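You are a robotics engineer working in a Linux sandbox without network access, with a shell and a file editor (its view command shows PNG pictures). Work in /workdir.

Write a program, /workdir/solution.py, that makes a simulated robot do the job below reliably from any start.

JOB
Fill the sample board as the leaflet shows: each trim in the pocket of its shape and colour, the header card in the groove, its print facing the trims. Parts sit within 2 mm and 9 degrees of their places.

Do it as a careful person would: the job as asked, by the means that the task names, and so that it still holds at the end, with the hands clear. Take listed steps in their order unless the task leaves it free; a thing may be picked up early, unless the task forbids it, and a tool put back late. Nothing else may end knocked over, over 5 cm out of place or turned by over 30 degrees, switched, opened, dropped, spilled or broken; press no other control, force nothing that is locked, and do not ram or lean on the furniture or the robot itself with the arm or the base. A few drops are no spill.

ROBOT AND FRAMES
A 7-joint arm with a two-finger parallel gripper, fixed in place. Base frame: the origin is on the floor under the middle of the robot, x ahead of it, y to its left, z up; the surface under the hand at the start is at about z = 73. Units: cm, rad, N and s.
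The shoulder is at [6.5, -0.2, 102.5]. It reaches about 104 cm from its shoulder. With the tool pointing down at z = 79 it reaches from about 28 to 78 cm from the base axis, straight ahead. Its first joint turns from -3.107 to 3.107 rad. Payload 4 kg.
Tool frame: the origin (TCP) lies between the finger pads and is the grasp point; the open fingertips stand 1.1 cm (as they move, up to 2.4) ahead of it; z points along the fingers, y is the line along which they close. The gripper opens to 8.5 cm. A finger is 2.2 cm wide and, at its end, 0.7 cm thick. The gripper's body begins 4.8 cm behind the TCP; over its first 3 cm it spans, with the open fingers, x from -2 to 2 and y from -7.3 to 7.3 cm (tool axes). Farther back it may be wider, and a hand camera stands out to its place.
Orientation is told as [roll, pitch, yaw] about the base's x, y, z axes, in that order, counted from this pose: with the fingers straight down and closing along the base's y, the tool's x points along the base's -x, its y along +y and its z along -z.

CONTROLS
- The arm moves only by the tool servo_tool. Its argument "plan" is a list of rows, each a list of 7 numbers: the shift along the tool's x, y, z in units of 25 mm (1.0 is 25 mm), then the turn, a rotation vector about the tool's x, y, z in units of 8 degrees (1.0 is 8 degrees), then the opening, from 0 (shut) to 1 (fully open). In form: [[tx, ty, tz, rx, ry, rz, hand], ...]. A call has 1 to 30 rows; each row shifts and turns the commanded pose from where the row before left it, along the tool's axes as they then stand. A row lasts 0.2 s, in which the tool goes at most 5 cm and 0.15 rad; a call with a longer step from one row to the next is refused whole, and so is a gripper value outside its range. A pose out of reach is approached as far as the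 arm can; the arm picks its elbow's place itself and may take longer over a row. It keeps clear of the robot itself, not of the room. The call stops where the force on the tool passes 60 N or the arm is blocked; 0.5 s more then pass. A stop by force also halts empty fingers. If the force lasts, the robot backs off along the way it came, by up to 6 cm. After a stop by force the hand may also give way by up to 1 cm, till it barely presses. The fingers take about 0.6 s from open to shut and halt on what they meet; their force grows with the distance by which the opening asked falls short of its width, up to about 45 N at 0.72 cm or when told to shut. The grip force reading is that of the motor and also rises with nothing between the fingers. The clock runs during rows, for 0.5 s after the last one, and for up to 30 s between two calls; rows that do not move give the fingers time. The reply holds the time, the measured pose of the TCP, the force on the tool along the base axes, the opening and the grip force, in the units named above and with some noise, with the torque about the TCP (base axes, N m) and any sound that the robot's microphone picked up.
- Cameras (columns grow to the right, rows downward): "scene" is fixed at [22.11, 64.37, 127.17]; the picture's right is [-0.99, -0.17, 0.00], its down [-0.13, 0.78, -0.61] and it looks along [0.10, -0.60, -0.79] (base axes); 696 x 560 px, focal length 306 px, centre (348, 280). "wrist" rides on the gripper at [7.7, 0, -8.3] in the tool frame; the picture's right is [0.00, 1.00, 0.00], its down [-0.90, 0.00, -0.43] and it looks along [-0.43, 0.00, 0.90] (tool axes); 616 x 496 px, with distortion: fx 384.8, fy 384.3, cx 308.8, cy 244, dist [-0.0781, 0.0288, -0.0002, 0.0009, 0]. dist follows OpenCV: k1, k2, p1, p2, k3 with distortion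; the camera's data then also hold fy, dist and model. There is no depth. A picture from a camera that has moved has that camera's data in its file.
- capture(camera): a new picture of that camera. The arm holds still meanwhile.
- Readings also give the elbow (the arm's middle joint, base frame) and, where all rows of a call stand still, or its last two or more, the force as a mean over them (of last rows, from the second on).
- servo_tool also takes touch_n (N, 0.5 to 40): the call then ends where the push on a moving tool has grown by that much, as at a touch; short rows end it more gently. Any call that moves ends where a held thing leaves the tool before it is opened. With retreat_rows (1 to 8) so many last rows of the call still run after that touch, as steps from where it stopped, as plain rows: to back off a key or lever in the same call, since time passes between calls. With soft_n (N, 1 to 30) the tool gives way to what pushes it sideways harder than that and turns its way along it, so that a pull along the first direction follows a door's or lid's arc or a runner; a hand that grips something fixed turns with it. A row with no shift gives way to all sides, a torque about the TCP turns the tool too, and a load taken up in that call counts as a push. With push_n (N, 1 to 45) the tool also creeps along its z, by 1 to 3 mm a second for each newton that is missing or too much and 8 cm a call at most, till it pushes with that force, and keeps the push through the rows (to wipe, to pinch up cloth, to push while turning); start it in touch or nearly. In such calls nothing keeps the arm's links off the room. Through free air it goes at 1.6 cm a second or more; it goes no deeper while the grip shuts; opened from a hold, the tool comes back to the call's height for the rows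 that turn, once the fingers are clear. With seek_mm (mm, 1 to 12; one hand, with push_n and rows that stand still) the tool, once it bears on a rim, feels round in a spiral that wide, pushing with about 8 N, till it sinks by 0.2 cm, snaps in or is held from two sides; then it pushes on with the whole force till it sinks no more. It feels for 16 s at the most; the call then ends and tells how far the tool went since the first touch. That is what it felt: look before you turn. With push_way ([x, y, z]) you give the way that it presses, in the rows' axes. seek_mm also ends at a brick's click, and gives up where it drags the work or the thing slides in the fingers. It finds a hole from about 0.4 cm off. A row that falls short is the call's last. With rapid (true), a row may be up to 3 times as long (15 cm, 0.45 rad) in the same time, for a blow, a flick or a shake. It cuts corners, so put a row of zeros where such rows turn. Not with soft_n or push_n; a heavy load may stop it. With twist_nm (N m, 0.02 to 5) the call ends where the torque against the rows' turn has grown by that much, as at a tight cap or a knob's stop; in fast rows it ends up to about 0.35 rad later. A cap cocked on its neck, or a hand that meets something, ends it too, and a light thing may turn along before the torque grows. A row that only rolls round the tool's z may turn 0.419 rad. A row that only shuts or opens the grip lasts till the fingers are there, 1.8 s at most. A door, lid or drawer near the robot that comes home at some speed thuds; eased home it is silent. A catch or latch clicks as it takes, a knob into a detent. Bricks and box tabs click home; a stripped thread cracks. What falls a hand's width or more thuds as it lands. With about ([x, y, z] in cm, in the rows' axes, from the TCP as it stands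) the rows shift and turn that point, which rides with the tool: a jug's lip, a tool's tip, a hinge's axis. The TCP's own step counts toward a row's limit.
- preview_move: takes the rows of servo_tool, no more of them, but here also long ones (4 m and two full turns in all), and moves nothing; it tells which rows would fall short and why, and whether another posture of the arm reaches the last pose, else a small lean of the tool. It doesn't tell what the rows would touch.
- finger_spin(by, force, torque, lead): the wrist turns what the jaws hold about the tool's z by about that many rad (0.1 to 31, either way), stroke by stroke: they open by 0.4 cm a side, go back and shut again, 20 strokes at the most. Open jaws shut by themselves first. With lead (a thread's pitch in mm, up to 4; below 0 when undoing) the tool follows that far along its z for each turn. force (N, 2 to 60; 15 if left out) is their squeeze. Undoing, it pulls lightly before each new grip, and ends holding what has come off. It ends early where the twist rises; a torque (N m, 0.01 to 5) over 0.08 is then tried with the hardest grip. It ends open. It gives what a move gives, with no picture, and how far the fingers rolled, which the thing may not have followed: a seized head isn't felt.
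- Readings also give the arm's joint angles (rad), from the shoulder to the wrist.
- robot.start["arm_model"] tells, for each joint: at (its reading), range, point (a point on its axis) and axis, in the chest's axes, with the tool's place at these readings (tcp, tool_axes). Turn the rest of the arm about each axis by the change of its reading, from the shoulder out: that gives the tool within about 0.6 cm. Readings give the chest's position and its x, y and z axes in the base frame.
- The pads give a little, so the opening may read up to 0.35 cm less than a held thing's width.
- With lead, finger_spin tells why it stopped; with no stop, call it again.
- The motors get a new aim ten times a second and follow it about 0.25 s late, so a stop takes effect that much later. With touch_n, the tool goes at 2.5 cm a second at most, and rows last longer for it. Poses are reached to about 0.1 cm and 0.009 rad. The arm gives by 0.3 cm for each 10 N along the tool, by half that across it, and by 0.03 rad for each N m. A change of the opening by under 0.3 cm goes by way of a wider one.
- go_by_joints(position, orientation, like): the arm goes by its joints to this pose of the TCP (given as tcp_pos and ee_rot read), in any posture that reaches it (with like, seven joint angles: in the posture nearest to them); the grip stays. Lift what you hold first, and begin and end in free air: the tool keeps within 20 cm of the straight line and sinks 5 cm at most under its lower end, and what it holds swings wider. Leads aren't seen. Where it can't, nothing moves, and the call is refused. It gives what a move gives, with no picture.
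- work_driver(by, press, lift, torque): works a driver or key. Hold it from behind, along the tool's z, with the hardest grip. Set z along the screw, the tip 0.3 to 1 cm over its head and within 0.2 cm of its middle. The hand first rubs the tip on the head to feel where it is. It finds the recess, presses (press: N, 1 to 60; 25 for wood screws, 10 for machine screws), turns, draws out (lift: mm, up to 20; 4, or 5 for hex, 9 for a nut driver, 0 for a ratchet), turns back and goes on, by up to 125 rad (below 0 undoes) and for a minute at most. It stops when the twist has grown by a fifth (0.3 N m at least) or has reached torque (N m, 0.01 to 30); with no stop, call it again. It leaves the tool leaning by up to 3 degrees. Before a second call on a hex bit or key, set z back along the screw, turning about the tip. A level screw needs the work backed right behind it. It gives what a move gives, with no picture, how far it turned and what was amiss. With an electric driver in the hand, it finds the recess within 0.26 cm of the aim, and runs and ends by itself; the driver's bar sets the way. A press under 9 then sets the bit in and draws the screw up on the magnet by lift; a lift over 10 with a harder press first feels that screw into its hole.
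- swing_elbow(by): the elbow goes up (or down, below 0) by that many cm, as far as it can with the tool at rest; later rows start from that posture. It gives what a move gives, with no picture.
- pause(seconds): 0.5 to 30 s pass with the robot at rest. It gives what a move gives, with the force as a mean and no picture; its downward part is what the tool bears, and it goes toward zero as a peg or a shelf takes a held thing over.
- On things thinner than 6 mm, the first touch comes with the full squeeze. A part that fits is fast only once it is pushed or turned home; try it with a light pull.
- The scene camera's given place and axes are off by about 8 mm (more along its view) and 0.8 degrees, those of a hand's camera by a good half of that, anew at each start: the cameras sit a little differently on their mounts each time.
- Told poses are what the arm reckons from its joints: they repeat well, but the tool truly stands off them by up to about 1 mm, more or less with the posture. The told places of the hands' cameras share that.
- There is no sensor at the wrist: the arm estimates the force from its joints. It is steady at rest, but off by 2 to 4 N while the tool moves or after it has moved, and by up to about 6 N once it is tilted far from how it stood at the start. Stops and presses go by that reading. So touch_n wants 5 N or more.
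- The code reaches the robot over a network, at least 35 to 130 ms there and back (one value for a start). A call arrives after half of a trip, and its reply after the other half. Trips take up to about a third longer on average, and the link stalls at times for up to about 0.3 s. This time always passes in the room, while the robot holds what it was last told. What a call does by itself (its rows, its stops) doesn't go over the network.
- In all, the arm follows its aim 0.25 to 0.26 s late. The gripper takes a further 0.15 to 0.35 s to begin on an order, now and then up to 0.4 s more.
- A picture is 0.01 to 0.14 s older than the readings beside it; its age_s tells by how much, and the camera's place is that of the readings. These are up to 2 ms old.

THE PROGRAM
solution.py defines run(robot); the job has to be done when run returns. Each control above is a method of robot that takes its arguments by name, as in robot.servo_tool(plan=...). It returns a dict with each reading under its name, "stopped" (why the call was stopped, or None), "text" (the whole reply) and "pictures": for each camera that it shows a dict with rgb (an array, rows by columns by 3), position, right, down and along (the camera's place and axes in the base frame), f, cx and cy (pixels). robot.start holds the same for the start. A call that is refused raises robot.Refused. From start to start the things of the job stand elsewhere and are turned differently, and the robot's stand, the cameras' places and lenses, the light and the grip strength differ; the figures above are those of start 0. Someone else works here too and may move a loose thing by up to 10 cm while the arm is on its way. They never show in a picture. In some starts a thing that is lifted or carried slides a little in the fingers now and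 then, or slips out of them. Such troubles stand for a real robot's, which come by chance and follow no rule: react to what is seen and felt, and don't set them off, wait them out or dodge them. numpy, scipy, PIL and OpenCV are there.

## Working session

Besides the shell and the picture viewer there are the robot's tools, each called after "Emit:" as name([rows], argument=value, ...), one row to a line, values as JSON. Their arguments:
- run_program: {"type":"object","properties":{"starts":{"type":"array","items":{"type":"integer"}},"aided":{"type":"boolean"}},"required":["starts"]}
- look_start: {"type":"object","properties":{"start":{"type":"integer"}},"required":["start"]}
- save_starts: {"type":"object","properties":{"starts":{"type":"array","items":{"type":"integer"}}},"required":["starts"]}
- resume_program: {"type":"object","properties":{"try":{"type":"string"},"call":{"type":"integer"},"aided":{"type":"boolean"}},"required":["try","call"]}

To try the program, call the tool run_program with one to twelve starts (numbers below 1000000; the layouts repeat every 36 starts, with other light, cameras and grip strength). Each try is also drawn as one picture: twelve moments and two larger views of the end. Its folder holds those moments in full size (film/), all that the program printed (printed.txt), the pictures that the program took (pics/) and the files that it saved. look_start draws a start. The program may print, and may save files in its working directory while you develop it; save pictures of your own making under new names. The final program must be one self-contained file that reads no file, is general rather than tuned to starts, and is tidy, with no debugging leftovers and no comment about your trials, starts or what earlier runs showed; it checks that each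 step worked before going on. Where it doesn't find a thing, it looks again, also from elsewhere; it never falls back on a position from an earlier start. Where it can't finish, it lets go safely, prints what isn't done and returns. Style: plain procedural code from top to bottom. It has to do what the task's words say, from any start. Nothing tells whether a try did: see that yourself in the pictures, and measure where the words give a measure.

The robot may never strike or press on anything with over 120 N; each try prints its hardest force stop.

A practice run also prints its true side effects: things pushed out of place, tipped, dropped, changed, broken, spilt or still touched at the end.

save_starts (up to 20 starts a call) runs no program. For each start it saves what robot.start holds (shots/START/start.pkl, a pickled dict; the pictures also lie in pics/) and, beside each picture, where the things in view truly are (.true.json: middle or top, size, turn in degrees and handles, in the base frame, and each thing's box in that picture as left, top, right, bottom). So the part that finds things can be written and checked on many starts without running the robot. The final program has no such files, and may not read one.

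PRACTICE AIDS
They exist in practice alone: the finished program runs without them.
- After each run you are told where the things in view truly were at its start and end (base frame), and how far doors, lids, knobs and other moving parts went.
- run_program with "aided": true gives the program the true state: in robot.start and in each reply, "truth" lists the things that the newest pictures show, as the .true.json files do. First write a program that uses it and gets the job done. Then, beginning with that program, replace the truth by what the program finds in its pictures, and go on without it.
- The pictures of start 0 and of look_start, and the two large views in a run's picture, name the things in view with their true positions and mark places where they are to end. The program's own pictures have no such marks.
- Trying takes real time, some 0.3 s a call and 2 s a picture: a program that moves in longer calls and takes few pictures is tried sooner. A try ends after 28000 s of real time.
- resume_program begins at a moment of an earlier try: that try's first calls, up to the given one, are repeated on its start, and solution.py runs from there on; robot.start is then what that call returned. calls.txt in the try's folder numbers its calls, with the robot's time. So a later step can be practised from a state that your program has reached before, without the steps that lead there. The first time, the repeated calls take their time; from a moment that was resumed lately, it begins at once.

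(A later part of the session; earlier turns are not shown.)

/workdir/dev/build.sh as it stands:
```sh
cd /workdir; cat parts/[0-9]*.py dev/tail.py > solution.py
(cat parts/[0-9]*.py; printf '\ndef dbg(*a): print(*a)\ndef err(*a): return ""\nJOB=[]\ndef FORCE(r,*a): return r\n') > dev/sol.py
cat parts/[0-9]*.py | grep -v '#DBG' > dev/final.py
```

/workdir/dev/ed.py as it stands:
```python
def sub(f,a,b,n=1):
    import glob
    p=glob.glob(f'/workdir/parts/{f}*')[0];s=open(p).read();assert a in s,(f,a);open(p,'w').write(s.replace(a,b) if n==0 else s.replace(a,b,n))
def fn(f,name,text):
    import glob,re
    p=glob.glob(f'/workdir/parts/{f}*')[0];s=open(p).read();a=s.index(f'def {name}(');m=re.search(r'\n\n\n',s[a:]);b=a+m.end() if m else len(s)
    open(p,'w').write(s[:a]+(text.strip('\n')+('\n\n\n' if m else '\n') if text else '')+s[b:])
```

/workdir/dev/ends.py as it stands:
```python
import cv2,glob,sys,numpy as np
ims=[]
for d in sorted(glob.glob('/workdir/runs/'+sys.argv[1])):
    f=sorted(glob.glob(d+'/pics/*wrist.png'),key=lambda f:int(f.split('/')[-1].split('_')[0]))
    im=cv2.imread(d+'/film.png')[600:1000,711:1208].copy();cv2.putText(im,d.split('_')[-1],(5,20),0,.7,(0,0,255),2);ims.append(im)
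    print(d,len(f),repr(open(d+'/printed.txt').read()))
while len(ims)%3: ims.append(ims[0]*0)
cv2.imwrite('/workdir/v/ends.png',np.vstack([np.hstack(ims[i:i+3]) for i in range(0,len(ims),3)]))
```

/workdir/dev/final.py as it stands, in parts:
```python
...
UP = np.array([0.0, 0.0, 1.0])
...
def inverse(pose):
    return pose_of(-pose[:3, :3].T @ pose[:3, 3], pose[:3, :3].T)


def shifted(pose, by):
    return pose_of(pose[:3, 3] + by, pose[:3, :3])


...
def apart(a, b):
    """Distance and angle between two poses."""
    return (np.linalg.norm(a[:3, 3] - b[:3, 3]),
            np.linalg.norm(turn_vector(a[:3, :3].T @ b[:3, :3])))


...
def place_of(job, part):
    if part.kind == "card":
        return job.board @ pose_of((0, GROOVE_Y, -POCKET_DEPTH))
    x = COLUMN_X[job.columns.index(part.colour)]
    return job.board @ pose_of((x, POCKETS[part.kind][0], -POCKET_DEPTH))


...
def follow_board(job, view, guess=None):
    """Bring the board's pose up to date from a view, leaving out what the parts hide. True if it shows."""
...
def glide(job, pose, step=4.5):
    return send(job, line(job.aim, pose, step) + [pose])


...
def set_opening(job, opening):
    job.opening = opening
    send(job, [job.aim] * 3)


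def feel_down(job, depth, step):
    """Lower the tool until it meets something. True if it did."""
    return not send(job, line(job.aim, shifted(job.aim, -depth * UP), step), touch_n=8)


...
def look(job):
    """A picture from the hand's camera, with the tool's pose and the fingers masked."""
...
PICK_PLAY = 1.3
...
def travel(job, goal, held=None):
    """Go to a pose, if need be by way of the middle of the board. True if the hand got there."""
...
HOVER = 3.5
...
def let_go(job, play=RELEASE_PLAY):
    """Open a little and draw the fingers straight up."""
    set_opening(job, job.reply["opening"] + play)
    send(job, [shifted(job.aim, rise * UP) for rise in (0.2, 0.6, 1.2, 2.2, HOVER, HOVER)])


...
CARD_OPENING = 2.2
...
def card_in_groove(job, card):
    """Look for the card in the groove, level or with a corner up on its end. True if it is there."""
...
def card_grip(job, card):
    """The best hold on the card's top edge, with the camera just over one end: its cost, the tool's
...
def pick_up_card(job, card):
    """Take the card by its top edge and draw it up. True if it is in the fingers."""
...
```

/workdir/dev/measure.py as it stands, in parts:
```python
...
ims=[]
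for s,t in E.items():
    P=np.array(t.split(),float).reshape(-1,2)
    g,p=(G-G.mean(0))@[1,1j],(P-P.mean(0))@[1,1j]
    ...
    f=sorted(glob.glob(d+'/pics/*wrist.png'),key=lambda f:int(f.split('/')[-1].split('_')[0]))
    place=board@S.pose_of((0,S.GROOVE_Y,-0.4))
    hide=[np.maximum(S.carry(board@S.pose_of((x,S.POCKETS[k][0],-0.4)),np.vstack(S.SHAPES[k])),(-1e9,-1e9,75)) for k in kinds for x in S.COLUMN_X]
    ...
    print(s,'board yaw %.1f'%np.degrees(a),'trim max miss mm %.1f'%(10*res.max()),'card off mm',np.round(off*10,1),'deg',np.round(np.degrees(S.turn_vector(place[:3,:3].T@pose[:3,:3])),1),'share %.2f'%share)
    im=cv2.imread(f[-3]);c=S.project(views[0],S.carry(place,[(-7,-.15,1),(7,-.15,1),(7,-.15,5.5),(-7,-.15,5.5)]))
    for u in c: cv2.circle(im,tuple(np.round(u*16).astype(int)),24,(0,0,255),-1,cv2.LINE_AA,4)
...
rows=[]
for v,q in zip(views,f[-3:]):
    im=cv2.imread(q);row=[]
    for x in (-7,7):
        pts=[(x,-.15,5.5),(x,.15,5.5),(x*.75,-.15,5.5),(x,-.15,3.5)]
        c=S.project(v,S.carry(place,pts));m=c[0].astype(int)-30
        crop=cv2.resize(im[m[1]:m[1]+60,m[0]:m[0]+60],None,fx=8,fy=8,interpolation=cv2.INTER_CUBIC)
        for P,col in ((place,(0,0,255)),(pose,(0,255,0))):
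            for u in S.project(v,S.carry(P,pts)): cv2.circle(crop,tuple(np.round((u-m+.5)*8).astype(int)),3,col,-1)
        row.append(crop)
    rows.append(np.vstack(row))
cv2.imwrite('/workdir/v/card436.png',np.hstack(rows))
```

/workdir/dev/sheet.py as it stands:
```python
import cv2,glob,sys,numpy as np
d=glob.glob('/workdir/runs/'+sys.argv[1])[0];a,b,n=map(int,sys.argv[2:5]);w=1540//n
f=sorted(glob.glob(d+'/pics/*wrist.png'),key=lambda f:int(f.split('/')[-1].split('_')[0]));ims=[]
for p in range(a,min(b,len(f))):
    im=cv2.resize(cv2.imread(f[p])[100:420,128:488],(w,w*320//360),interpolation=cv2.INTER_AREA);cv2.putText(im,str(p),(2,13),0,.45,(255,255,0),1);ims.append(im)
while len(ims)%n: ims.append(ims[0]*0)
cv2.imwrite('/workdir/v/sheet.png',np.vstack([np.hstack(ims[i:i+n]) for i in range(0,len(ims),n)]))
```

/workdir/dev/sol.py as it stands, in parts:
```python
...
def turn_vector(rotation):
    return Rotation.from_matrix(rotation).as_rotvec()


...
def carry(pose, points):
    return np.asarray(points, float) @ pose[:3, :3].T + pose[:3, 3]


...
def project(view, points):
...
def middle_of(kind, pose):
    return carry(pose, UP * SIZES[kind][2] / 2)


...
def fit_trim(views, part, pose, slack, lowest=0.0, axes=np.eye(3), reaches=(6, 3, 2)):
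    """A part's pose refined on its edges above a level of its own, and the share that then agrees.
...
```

```bash
cd /workdir/dev && python ends.py '035*' && python - <<'EOF'
t=open('measure.py').read()
a=t.index("E={");b=t.index("kinds=")
E='''E={720:"40.3 32.0 44.2 28.3 48.0 24.4 51.8 20.6 43.2 34.8 47.1 31.1 50.8 27.3 54.7 23.4 45.7 37.4 49.5 33.5 53.3 29.7 57.2 25.9 48.2 39.8 52.0 36.0 55.8 32.2 59.6 28.3",
722:"33.3 39.2 37.1 35.3 40.9 31.4 44.8 27.7 36.2 42.0 40.0 38.2 43.8 34.3 47.6 30.5 38.6 44.5 42.4 40.6 46.2 36.8 50.1 32.9 41.1 46.9 44.9 43.1 48.7 39.3 52.6 35.4",
727:"36.8 28.5 40.6 24.7 44.5 20.8 48.3 17.0 39.7 31.3 43.5 27.5 47.3 23.7 51.1 19.9 42.2 33.8 45.9 30.1 49.8 26.2 53.6 22.3 44.7 36.3 48.5 32.5 52.2 28.7 56.1 24.9",
729:"36.8 28.5 40.7 24.6 44.5 20.9 48.3 17.1 39.7 31.3 43.5 27.5 47.4 23.7 51.2 19.9 42.1 33.9 45.9 30.0 49.8 26.2 53.6 22.4 44.6 36.3 48.5 32.5 52.3 28.6 56.1 24.8",
731:"41.2 -1.0 41.2 -6.3 41.1 -11.7 41.2 -17.1 45.2 -1.0 45.2 -6.4 45.2 -11.7 45.2 -17.1 48.7 -0.9 48.7 -6.4 48.7 -11.7 48.7 -17.2 52.2 -0.9 52.3 -6.3 52.2 -11.8 52.2 -17.2",
733:"36.8 42.7 40.7 38.8 44.5 35.1 48.3 31.2 39.7 45.5 43.6 41.7 47.3 37.9 51.2 34.1 42.1 48.0 46.0 44.1 49.9 40.3 53.6 36.5 44.6 50.4 48.5 46.6 52.3 42.8 56.1 39.0",
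735:"36.3 44.1 36.2 38.7 36.2 33.2 36.2 27.9 40.3 44.1 40.2 38.7 40.3 33.3 40.3 27.9 43.8 44.1 43.7 38.7 43.7 33.3 43.7 27.9 47.2 44.0 47.2 38.6 47.2 33.3 47.2 28.0",
737:"41.2 49.1 41.2 43.6 41.1 38.2 41.3 32.9 45.2 49.2 45.3 43.7 45.3 38.3 45.2 32.9 48.7 49.1 48.7 43.7 48.7 38.3 48.8 32.9 52.2 49.2 52.2 43.8 52.3 38.3 52.3 32.9",
740:"41.2 -5.9 41.2 -11.2 41.2 -16.6 41.2 -22.1 45.2 -5.9 45.2 -11.3 45.3 -16.7 45.3 -22.1 48.7 -5.9 48.7 -11.3 48.7 -16.7 48.7 -22.1 52.2 -5.9 52.3 -11.3 52.3 -16.7 52.2 -22.1",
742:"36.8 35.7 40.7 31.8 44.4 27.9 48.3 24.2 39.7 38.5 43.5 34.5 47.3 30.8 51.1 27.0 42.2 40.9 46.0 37.1 49.8 33.3 53.6 29.4 44.7 43.4 48.5 39.6 52.3 35.7 56.1 31.9",
744:"41.2 -10.9 41.3 -16.3 41.2 -21.7 41.2 -27.1 45.2 -10.9 45.2 -16.3 45.2 -21.7 45.2 -27.2 48.7 -10.9 48.7 -16.4 48.7 -21.7 48.7 -27.2 52.3 -10.9 52.2 -16.4 52.2 -21.8 52.1 -27.2",
748:"26.3 39.2 30.1 35.3 33.9 31.4 37.7 27.6 29.1 42.0 32.9 38.2 36.8 34.3 40.5 30.5 31.5 44.5 35.3 40.6 39.2 36.8 43.0 32.9 34.0 46.9 37.9 43.1 41.7 39.3 45.4 35.4"}
'''
t=(t[:a]+E+t[b:]).replace("03[34]_","035_")
open('measure2.py','w').write(t[:t.index("rows=[]")])
EOF
python measure2.py; for s in 720 722 727 729 731 733 735 737 740 742 744 748; do python sheet.py 035_start$s 16 200 16; cp ../v/sheet.png ../v/s$s.png; done; python - <<'EOF'
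import cv2,numpy as np
for n,g in enumerate(((720,722),(727,729),(731,733),(735,737),(740,742),(744,748))):
    ims=[]
    for s in g:
        im=cv2.imread('/workdir/v/s%d.png'%s);bar=np.zeros((20,im.shape[1],3),np.uint8);cv2.putText(bar,'start %d'%s,(5,16),0,.6,(0,0,255),2);ims+=[bar,im]
    cv2.imwrite('/workdir/v/pair%d.png'%n,np.vstack(ims))
EOF
```

```text
/workdir/runs/035_start720 93 ''
/workdir/runs/035_start722 98 ''
/workdir/runs/035_start727 86 ''
/workdir/runs/035_start729 98 ''
/workdir/runs/035_start731 90 ''
/workdir/runs/035_start733 89 ''
/workdir/runs/035_start735 108 ''
/workdir/runs/035_start737 94 ''
/workdir/runs/035_start740 109 ''
/workdir/runs/035_start742 108 ''
/workdir/runs/035_start744 92 ''
/workdir/runs/035_start748 86 ''
720 board yaw -45.1 trim max miss mm 1.0 card off mm [ 0.  -0.5 -0.1] deg [-0.1  0.2  0.1] share 0.72
722 board yaw -45.1 trim max miss mm 1.1 card off mm [-0.5 -0.6  0.4] deg [-0.   0.2 -0.1] share 0.72
727 board yaw -45.0 trim max miss mm 1.2 card off mm [ 0.4  0.2 -0.3] deg [-0.1  0.  -0. ] share 0.96
729 board yaw -44.9 trim max miss mm 1.0 card off mm [-0.2 -0.3 -0. ] deg [-0.1 -0.1  0.2] share 0.84
731 board yaw -90.1 trim max miss mm 1.1 card off mm [-0.2 -0.4  0.2] deg [-0.   0.2 -0. ] share 0.86
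733 board yaw -45.0 trim max miss mm 1.0 card off mm [ 0.1 -0.5  2. ] deg [-0.   1.4 -0.1] share 0.69
735 board yaw -90.1 trim max miss mm 1.2 card off mm [ 0.1 -0.1 -0.4] deg [-0.1  0.1  0.2] share 0.88
737 board yaw -89.7 trim max miss mm 1.6 card off mm [ 0.2 -0.2  0.1] deg [-0.  -0.   0.1] share 0.92
740 board yaw -90.0 trim max miss mm 0.9 card off mm [ 0.4 -0.4  0.2] deg [-0.  -0.2 -0.2] share 0.59
742 board yaw -45.3 trim max miss mm 1.3 card off mm [-0.6  0.7 -1.6] deg [-0.  -0.6 -0. ] share 0.16
744 board yaw -90.2 trim max miss mm 0.8 card off mm [-0.7 -0.  -0.8] deg [ 0.  -0.2 -0.3] share 0.82
748 board yaw -45.1 trim max miss mm 1.0 card off mm [-0.3 -3.1 -0.2] deg [0.2 0.2 0.1] share 0.93
```

View /workdir/v/cards.png

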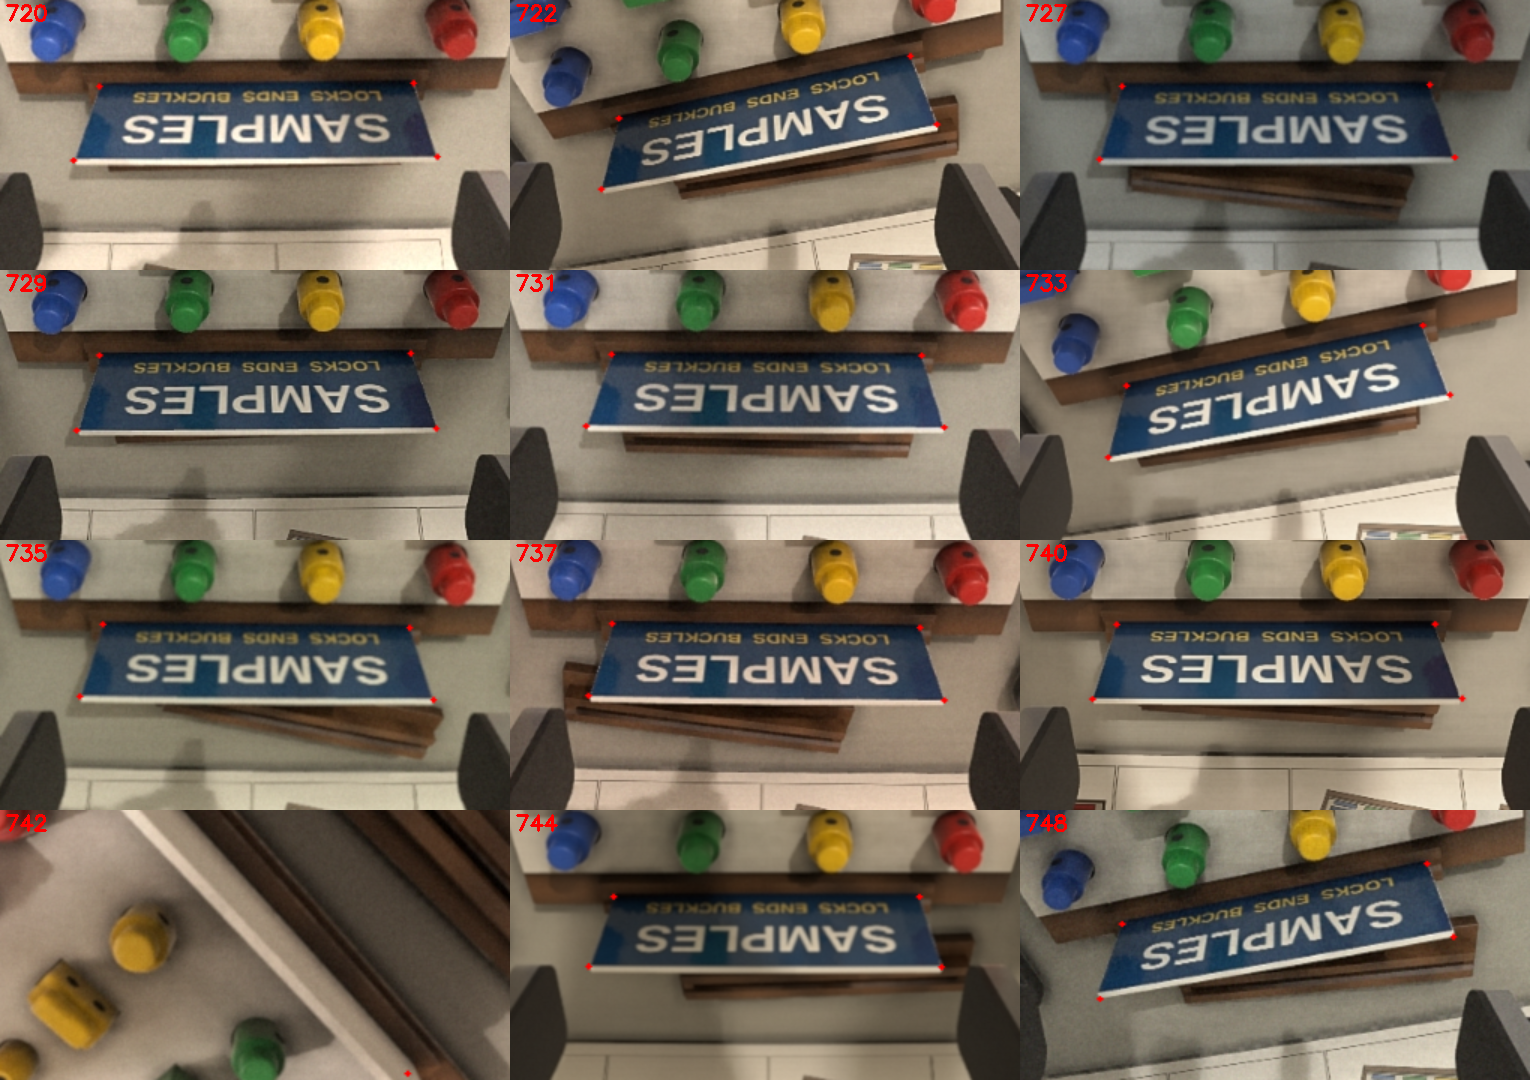

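```bash
cd /workdir/dev && python - <<'EOF'
t=open('measure2.py').read()
t=t.replace("for s,t in E.items():\n","for s,t in [(s,E[s]) for s in (733,742,748)]:\n")
t=t.replace("    place=board@","    if s==742: f=f[:-3]\n    place=board@")
a=t.index("    im=cv2.imread(f[-3])")
t=t[:a]+'''    row=[]
    for v,q in zip(views,f[-3:]):
        im=cv2.imread(q)
        for x in (-7,7):
            pts=[(x,-.15,5.5),(x,.15,5.5),(x*.88,-.15,5.5),(x,-.15,4.5)]
            c=S.project(v,S.carry(place,pts));m=c[0].astype(int)-16
            crop=cv2.resize(im[m[1]:m[1]+32,m[0]:m[0]+32],None,fx=8,fy=8,interpolation=cv2.INTER_CUBIC)
            for u in c: cv2.circle(crop,tuple(np.round((u-m+.5)*8).astype(int)),3,(0,0,255),-1)
            row.append(crop)
    ims.append(np.hstack(row))
    p2,sh=S.fit_trim(vs,S.SimpleNamespace(kind='card',colour='header'),place,(.3,.05,.01,.1,.001,.01),axes=place[:3,:3],reaches=(8,4,2))
    print('   lean fit: middle',np.round((S.middle_of('card',p2)-S.middle_of('card',place))@place[:3,:3]*10,1),np.round(np.degrees(S.turn_vector(place[:3,:3].T@p2[:3,:3])),1),round(sh,2))
cv2.imwrite('/workdir/v/cards3.png',np.vstack(ims))
'''
open('measure3.py','w').write(t)
EOF
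python measure3.py; python sheet.py 035_start748 80 86 3; grep -n "GROOVE\|groove" ../parts/*.py | head -30
```

```text
733 board yaw -45.0 trim max miss mm 1.0 card off mm [ 0.1 -0.5  2. ] deg [-0.   1.4 -0.1] share 0.69
   lean fit: middle [0.1 0.1 0. ] [-0.5  0.  -0.6] 0.64
742 board yaw -45.3 trim max miss mm 1.3 card off mm [-0.3  0.2 -0.3] deg [ 0.1 -0.1  0. ] share 0.78
   lean fit: middle [-0.3  0.1 -0. ] [ 0.4 -0.   0.1] 0.79
748 board yaw -45.1 trim max miss mm 1.0 card off mm [-0.3 -3.1 -0.2] deg [0.2 0.2 0.1] share 0.93
   lean fit: middle [-0.4 -1.7 -0. ] [ 3.4  0.  -0.1] 0.95
../parts/00_head.py:4:middle of its face, x along the rows and y toward the groove. A part's frame lies in the middle
../parts/00_head.py:38:GROOVE_Y = 8.4
../parts/00_head.py:39:GROOVE_DEPTH = 1.0
../parts/00_head.py:40:GROOVE_END_HEIGHT = 0.8
../parts/40_room.py:152:        return job.board @ pose_of((0, GROOVE_Y, -POCKET_DEPTH))
../parts/60_plan.py:13:BOARD_BOXES = [((0, 0, -0.9), (23.0, 19.0, 1.8), 0.1), ((0, GROOVE_Y, 0), (15.2, 1.8, 1.2), 0.1),
../parts/85_card.py:23:def card_in_groove(job, card):
../parts/85_card.py:24:    """Look for the card in the groove, level or with a corner up on its end. True if it is there."""
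../parts/85_card.py:27:    guesses = [tipped(place, side, GROOVE_END_HEIGHT / 14) for side in (0, -1, 1)]
../parts/85_card.py:31:    dbg("groove card", np.array([fit[1] for fit in fits]), off, turn_vector((inverse(place) @ pose)[:3, :3]) / DEG)  #DBG
../parts/85_card.py:98:    """Stand the held card on a rail of the groove, which sets it level between the pads, and measure
../parts/85_card.py:99:    it there, with the dark groove behind its top edge. True if its place in the hand is then known."""
../parts/85_card.py:101:    rail = pose_of((0, side, GROOVE_DEPTH))
../parts/85_card.py:114:    """Dip one corner into the groove, slide it up to the groove's end and lay the card level.
../parts/85_card.py:138:def put_in_groove(job, card):
../parts/85_card.py:139:    """Seat the held card in the groove, or else stand it back in its holder, and let go."""
../parts/85_card.py:152:        places = (card_in_groove, card_in_holder) if card.tries else (card_in_holder, card_in_groove)
../parts/85_card.py:157:            put_in_groove(job, card)
```

View /workdir/v/cards3.png

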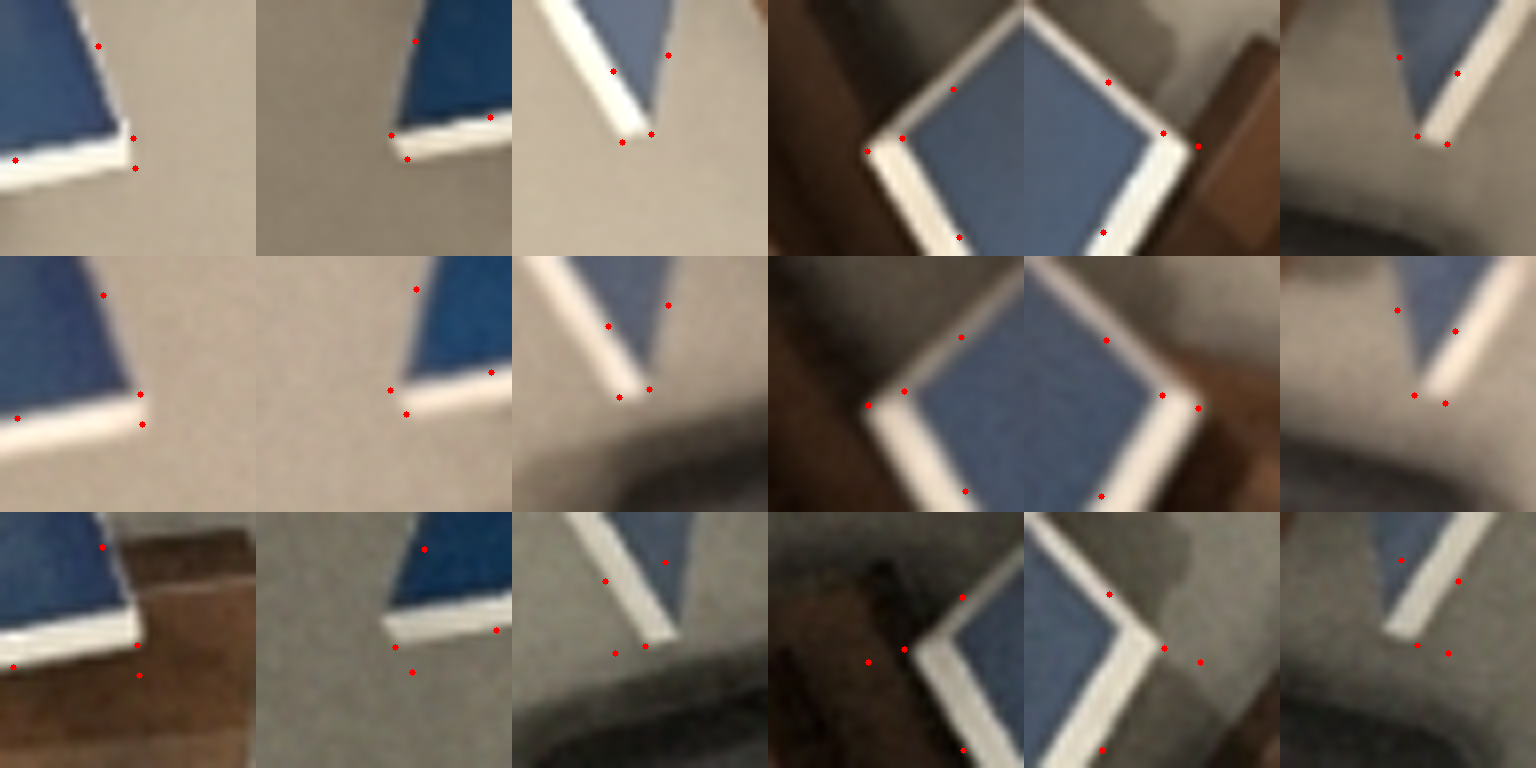

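```bash
cd /workdir/dev && python - <<'EOF'
t=open('measure3.py').read()
m=open('measure.py').read()
E=m[m.index("E={"):m.index("kinds=")]
t=t[:t.index("E={")]+E+t[t.index("kinds="):]
t=t.replace("(733,742,748)","(35,)").replace("if s==742: f=f[:-3]","f=f[:114]+[f[114]]*3").replace("cards3","cards4")
open('measure4.py','w').write(t)
EOF
python measure4.py; grep -h "groove card" ../runs/0[12]*/dbg.txt ../runs/03*/dbg.txt 2>/dev/null | sed 's/.*groove card//' | awk -F'[][]' '{print $4}' | awk '{printf "%.2f\n",$2}' | sort -n | uniq -c; cat ../parts/85_card.py | sed -n 20,36p; tail -14 ../parts/85_card.py
```

```text
      1 -0.28
      1 -0.14
      1 -0.09
      3 -0.05
      4 -0.04
      4 -0.03
     12 -0.02
      4 -0.01
      4 0.00
      4 0.01
      1 0.02
      1 0.03
      2 0.04
      2 0.05
      2 0.06
      6 0.07
      5 0.08
      1 0.09
      1 0.55
      1 0.56
      1 0.57
      1 0.59
      1 0.61
      1 0.64
      1 0.66
      1 0.70
    return fit_part(job, [view], card, pose, slack, axes=pose[:3, :3], reaches=(10, 5, 3, 2))


def card_in_groove(job, card):
    """Look for the card in the groove, level or with a corner up on its end. True if it is there."""
    place = place_of(job, card)
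    view = front_view(job, place)
    guesses = [tipped(place, side, GROOVE_END_HEIGHT / 14) for side in (0, -1, 1)]
    fits = [fit_card(job, view, card, guess, (0.3, 0.02, 0.02, 0.05, 0.002, 0)) for guess in guesses]
    pose, share = max(fits, key=lambda fit: fit[1])
    off = (middle_of("card", pose) - middle_of("card", place)) @ place[:3, :3]
    dbg("groove card", np.array([fit[1] for fit in fits]), off, turn_vector((inverse(place) @ pose)[:3, :3]) / DEG)  #DBG
    card.pose = pose if share > 0.5 else None
    card.seated = share > 0.5 and (abs(off) < (0.3, 0.18, 0.2)).all()
    return share > 0.5


        touch_down(job, 2.5)
    let_go(job, PICK_PLAY)


def place_card(job, card):
    for _ in range(6):
        places = (card_in_groove, card_in_holder) if card.tries else (card_in_holder, card_in_groove)
        if not any(found(job, card) for found in places) or card.seated:
            return
        card.tries += 1
        if pick_up_card(job, card):
            put_in_groove(job, card)

Traceback (most recent call last):
  File "/workdir/dev/measure4.py", line 25, in <module>
    d=glob.glob('/workdir/runs/035_start%d'%s)[0]
      ~~~~~~~~~~~~~~~~~~~~~~~~~~~~~~~~~~~~~~~~^^^
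IndexError: list index out of range
```

View /workdir/v/pair4.png

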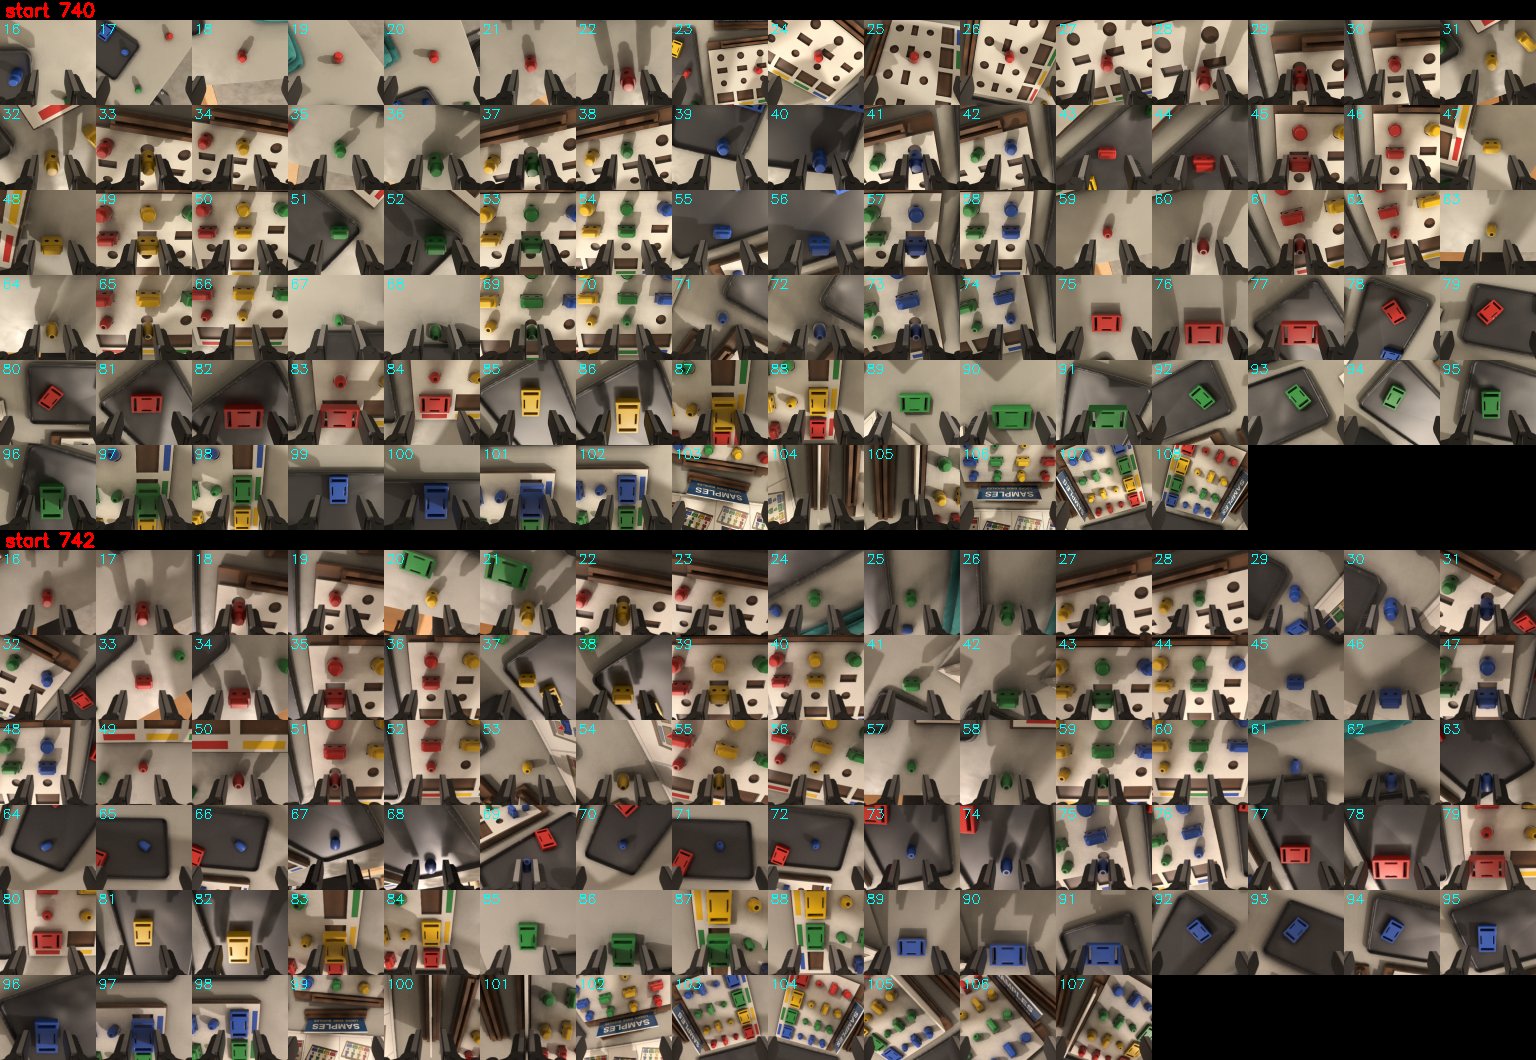

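```bash
cd /workdir/dev && sed -i 's/035_start/033_start/' measure4.py && python measure4.py; grep "groove card" ../runs/*/dbg.txt | sed 's/..\/runs\///; s/\/dbg.txt//' | tail -52 | cut -c1-130
```

```text
35 board yaw -90.0 trim max miss mm 0.9 card off mm [0.3 2.7 0.4] deg [-0.3  0.3  0.4] share 0.88
   lean fit: middle [ 0.1  1.7 -0.1] [-4.  0. -0.] 0.87
011_start13:c360 p128 groove card [0.316 0.11  0.361] [0.092 0.069 0.399] [-1.414  3.167  0.04 ]
011_start13:c366 p131 groove card [0.318 0.119 0.38 ] [0.086 0.066 0.4  ] [-1.362  3.156  0.039]
011_start14:c332 p98 groove card [0.846 0.389 0.376] [-0.038 -0.041 -0.009] [ 0.893 -0.017 -0.   ]
011_start17:c292 p88 groove card [0.959 0.465 0.391] [ 0.092 -0.086 -0.015] [ 1.898  0.069 -0.   ]
011_start22:c339 p103 groove card [0.93  0.468 0.461] [-0.013 -0.049 -0.006] [ 1.045  0.028 -0.   ]
011_start3:c338 p99 groove card [0.861 0.39  0.521] [-0.032 -0.033 -0.009] [ 0.735  0.053 -0.   ]
012_start0:c311 p95 groove card [0.75  0.427 0.42 ] [-0.031  0.006 -0.007] [-0.066  0.05  -0.   ]
012_start1:c295 p89 groove card [0.895 0.545 0.566] [ 0.102 -0.137 -0.026] [3.051 0.075 0.   ]
012_start13:c277 p83 groove card [0.971 0.399 0.423] [-0.009 -0.011 -0.006] [0.237 0.102 0.   ]
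012_start2:c294 p89 groove card [0.944 0.363 0.493] [-0.033 -0.018 -0.005] [ 0.39 -0.08  0.  ]
012_start4:c407 p123 groove card [0.886 0.39  0.493] [-0.045 -0.024 -0.009] [0.585 0.202 0.   ]
012_start5:c299 p89 groove card [0.788 0.423 0.248] [ 0.103 -0.04  -0.003] [0.899 0.017 0.   ]
013_start11:c445 p143 groove card [0.914 0.384 0.493] [-0.046 -0.031 -0.011] [ 0.71  -0.031  0.   ]
013_start12:c552 p184 groove card [0.844 0.46  0.486] [0.07  0.017 0.001] [-0.366 -0.075 -0.   ]
013_start15:c330 p101 groove card [0.974 0.391 0.438] [-0.04   0.003 -0.001] [-0.062  0.012  0.   ]
013_start16:c436 p141 groove card [0.947 0.325 0.511] [ 0.023 -0.024 -0.007] [0.535 0.078 0.   ]
013_start6:c437 p138 groove card [0.678 0.348 0.644] [-0.021  0.    -0.001] [0.051 0.173 0.   ]
013_start8:c396 p125 groove card [0.909 0.377 0.482] [ 0.004 -0.025 -0.01 ] [0.571 0.176 0.   ]
018_start15:c339 p105 groove card [0.968 0.416 0.547] [ 0.026  0.003 -0.003] [-0.064 -0.005  0.   ]
018_start18:c272 p82 groove card [0.098 0.06  0.111] [0.21  0.639 0.331] [-13.241   3.314   0.378]
018_start18:c297 p89 groove card [0.086 0.051 0.131] [0.987 0.552 0.305] [-11.419   3.328   0.326]
018_start18:c324 p96 groove card [0.092 0.077 0.144] [0.89  0.587 0.304] [-12.137   3.325   0.347]
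018_start18:c349 p103 groove card [0.101 0.045 0.145] [0.899 0.559 0.308] [-11.571   3.333   0.331]
018_start18:c374 p110 groove card [0.095 0.057 0.124] [0.217 0.57  0.344] [-11.792   3.327   0.337]
018_start18:c428 p125 groove card [0.089 0.051 0.111] [0.205 0.607 0.337] [-12.57    3.308   0.359]
018_start18:c453 p132 groove card [0.089 0.062 0.128] [0.213 0.661 0.326] [-13.688   3.317   0.391]
018_start18:c478 p139 groove card [0.077 0.075 0.116] [0.447 0.697 0.306] [-14.45    3.314   0.413]
018_start18:c503 p146 groove card [0.885 0.525 0.423] [0.02  0.038 0.003] [-0.752  0.116 -0.   ]
018_start19:c306 p95 groove card [0.936 0.411 0.483] [-0.001 -0.044 -0.005] [0.91  0.176 0.   ]
018_start20:c313 p95 groove card [0.728 0.382 0.255] [-0.057 -0.02  -0.006] [ 0.473 -0.072  0.   ]
018_start21:c262 p79 groove card [0.852 0.428 0.446] [-0.025  0.029  0.   ] [-0.599 -0.053 -0.   ]
019_start18:c295 p91 groove card [0.872 0.496 0.355] [0.031 0.007 0.   ] [-0.14   0.102  0.   ]
019_start21:c310 p94 groove card [0.861 0.418 0.382] [ 0.022  0.013 -0.   ] [-0.263 -0.019 -0.   ]
019_start23:c407 p109 groove card [0.949 0.438 0.398] [-0.031  0.001 -0.001] [ 0.015 -0.01   0.   ]
021_start18:c319 p92 groove card [0.836 0.557 0.359] [0.086 0.057 0.001] [-1.127  0.042 -0.   ]
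021_start23:c431 p117 groove card [0.945 0.446 0.365] [ 0.061 -0.012 -0.005] [0.282 0.073 0.   ]
022_start39:c331 p93 groove card [0.825 0.429 0.436] [-0.079 -0.053 -0.004] [1.092 0.076 0.   ]
022_start47:c360 p91 groove card [0.814 0.471 0.586] [ 0.015 -0.038 -0.006] [ 0.816 -0.014 -0.   ]
022_start48:c332 p97 groove card [0.887 0.421 0.386] [-0.048 -0.019 -0.003] [ 0.416 -0.094  0.   ]
022_start49:c288 p84 groove card [0.916 0.426 0.433] [-0.055  0.008 -0.011] [-0.092 -0.013 -0.   ]
022_start51:c374 p107 groove card [0.974 0.421 0.481] [-0.037  0.041 -0.004] [-0.812 -0.083  0.   ]
022_start53:c291 p85 groove card [0.765 0.421 0.599] [ 0.045 -0.023 -0.003] [ 0.515  0.033 -0.   ]
029_start158:c356 p103 groove card [0.87  0.493 0.434] [ 0.056 -0.046 -0.004] [ 0.943  0.175 -0.   ]
029_start227:c296 p86 groove card [0.92  0.374 0.444] [-0.056 -0.023 -0.009] [0.496 0.09  0.   ]
029_start270:c376 p103 groove card [0.839 0.411 0.369] [ 0.018 -0.029  0.   ] [ 0.611 -0.01  -0.   ]
029_start304:c300 p87 groove card [0.949 0.409 0.464] [ 0.    -0.012 -0.004] [0.257 0.209 0.   ]
029_start81:c349 p96 groove card [0.79  0.628 0.635] [-0.002 -0.016 -0.007] [ 0.324 -0.042  0.   ]
029_start85:c339 p98 groove card [0.775 0.41  0.564] [-0.066 -0.01  -0.006] [ 0.219  0.037 -0.   ]
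031_start27:c656 p178 groove card [0.964 0.371 0.504] [ 0.004 -0.283 -0.017] [ 5.844  0.003 -0.   ]
031_start27:c680 p182 groove card [0.951 0.42  0.413] [-0.025 -0.016 -0.008] [ 0.37  -0.043 -0.   ]
032_start27:c408 p116 groove card [0.944 0.444 0.423] [-0.025 -0.018 -0.013] [ 0.443 -0.029  0.   ]
032_start63:c357 p99 groove card [0.903 0.5   0.375] [-0.022 -0.018 -0.001] [ 0.355 -0.087 -0.   ]
```

View /workdir/v/cards4.png

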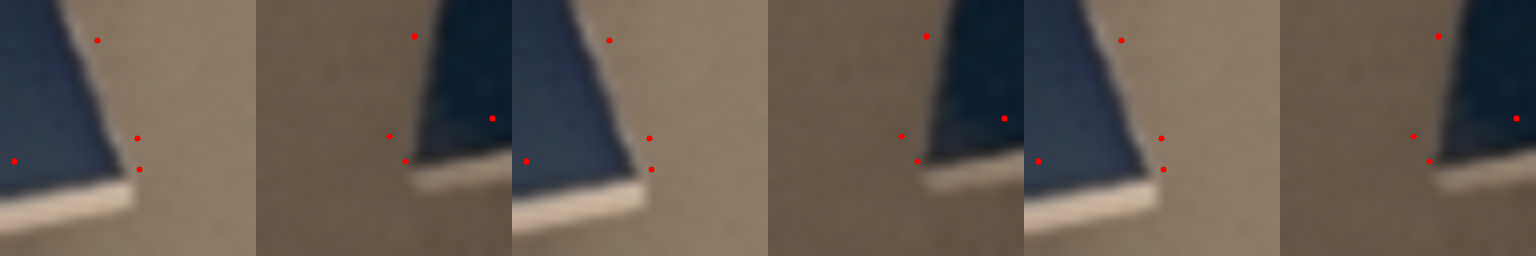

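```bash
cd /workdir/dev && python - <<'EOF'
from ed import *
sub('85','''    card.seated = share > 0.5 and (abs(off) < (0.3, 0.18, 0.2)).all()
''','''    card.seated = share > 0.5 and (abs(off) < (0.3, 0.1 if card.tries < 3 else 0.18, 0.2)).all()
''')
sub('85','''def place_card(job, card):
''','''def straighten_card(job, card):
    """Pinch a card that leans in the groove upright, without lifting it."""
    card.pose = place_of(job, card)
    cost, tool, in_hand = card_grip(job, card)
    job.opening = CARD_OPENING
    if not (cost < np.inf and travel(job, shifted(tool, HOVER * UP))):
        return
    follow_board(job, look(job))
    glide(job, shifted(place_of(job, card) @ inverse(in_hand), HOVER * UP))
    if not feel_down(job, HOVER, 0.3):
        set_opening(job, 0.0)
    let_go(job, PICK_PLAY)


def place_card(job, card):
''')
sub('85','''        if pick_up_card(job, card):
''','''        if card.tries < 4 and apart(card.pose, place_of(job, card))[0] < 0.25:
            straighten_card(job, card)
        elif pick_up_card(job, card):
''')
EOF
cd /workdir && sh dev/build.sh && cp dev/final.py solution.py && cat >> solution.py <<'EOF'


def lean_report(job, card, label):
    place = place_of(job, card)
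    card_in_groove(job, card)
    off = (middle_of("card", card.pose) - middle_of("card", place)) @ place[:3, :3]
    print(label, np.round(off, 3), "foot", round(apart(card.pose, place)[0], 3), "seated", card.seated, "tries", card.tries)


def fill_board(job):
    card = job.parts[-1]
    place_card(job, card)
    lean_report(job, card, "placed")
    for side in (1, -1):
        card.pose = place_of(job, card)
        cost, tool, in_hand = card_grip(job, card)
        job.opening = CARD_OPENING
        travel(job, shifted(tool, HOVER * UP))
        feel_down(job, HOVER, 0.3)
        glide(job, shifted(job.aim, side * (0.95 + 0.36) * job.board[:3, 1]), 0.15)
        glide(job, shifted(job.aim, -side * 0.9 * job.board[:3, 1]), 0.15)
        glide(job, shifted(job.aim, HOVER * UP), 1.0)
        card.tries = 1
        lean_report(job, card, "  pushed")
        place_card(job, card)
        lean_report(job, card, "  after")
    job.parts[:] = [card]
EOF
```

```text
(no output)
```

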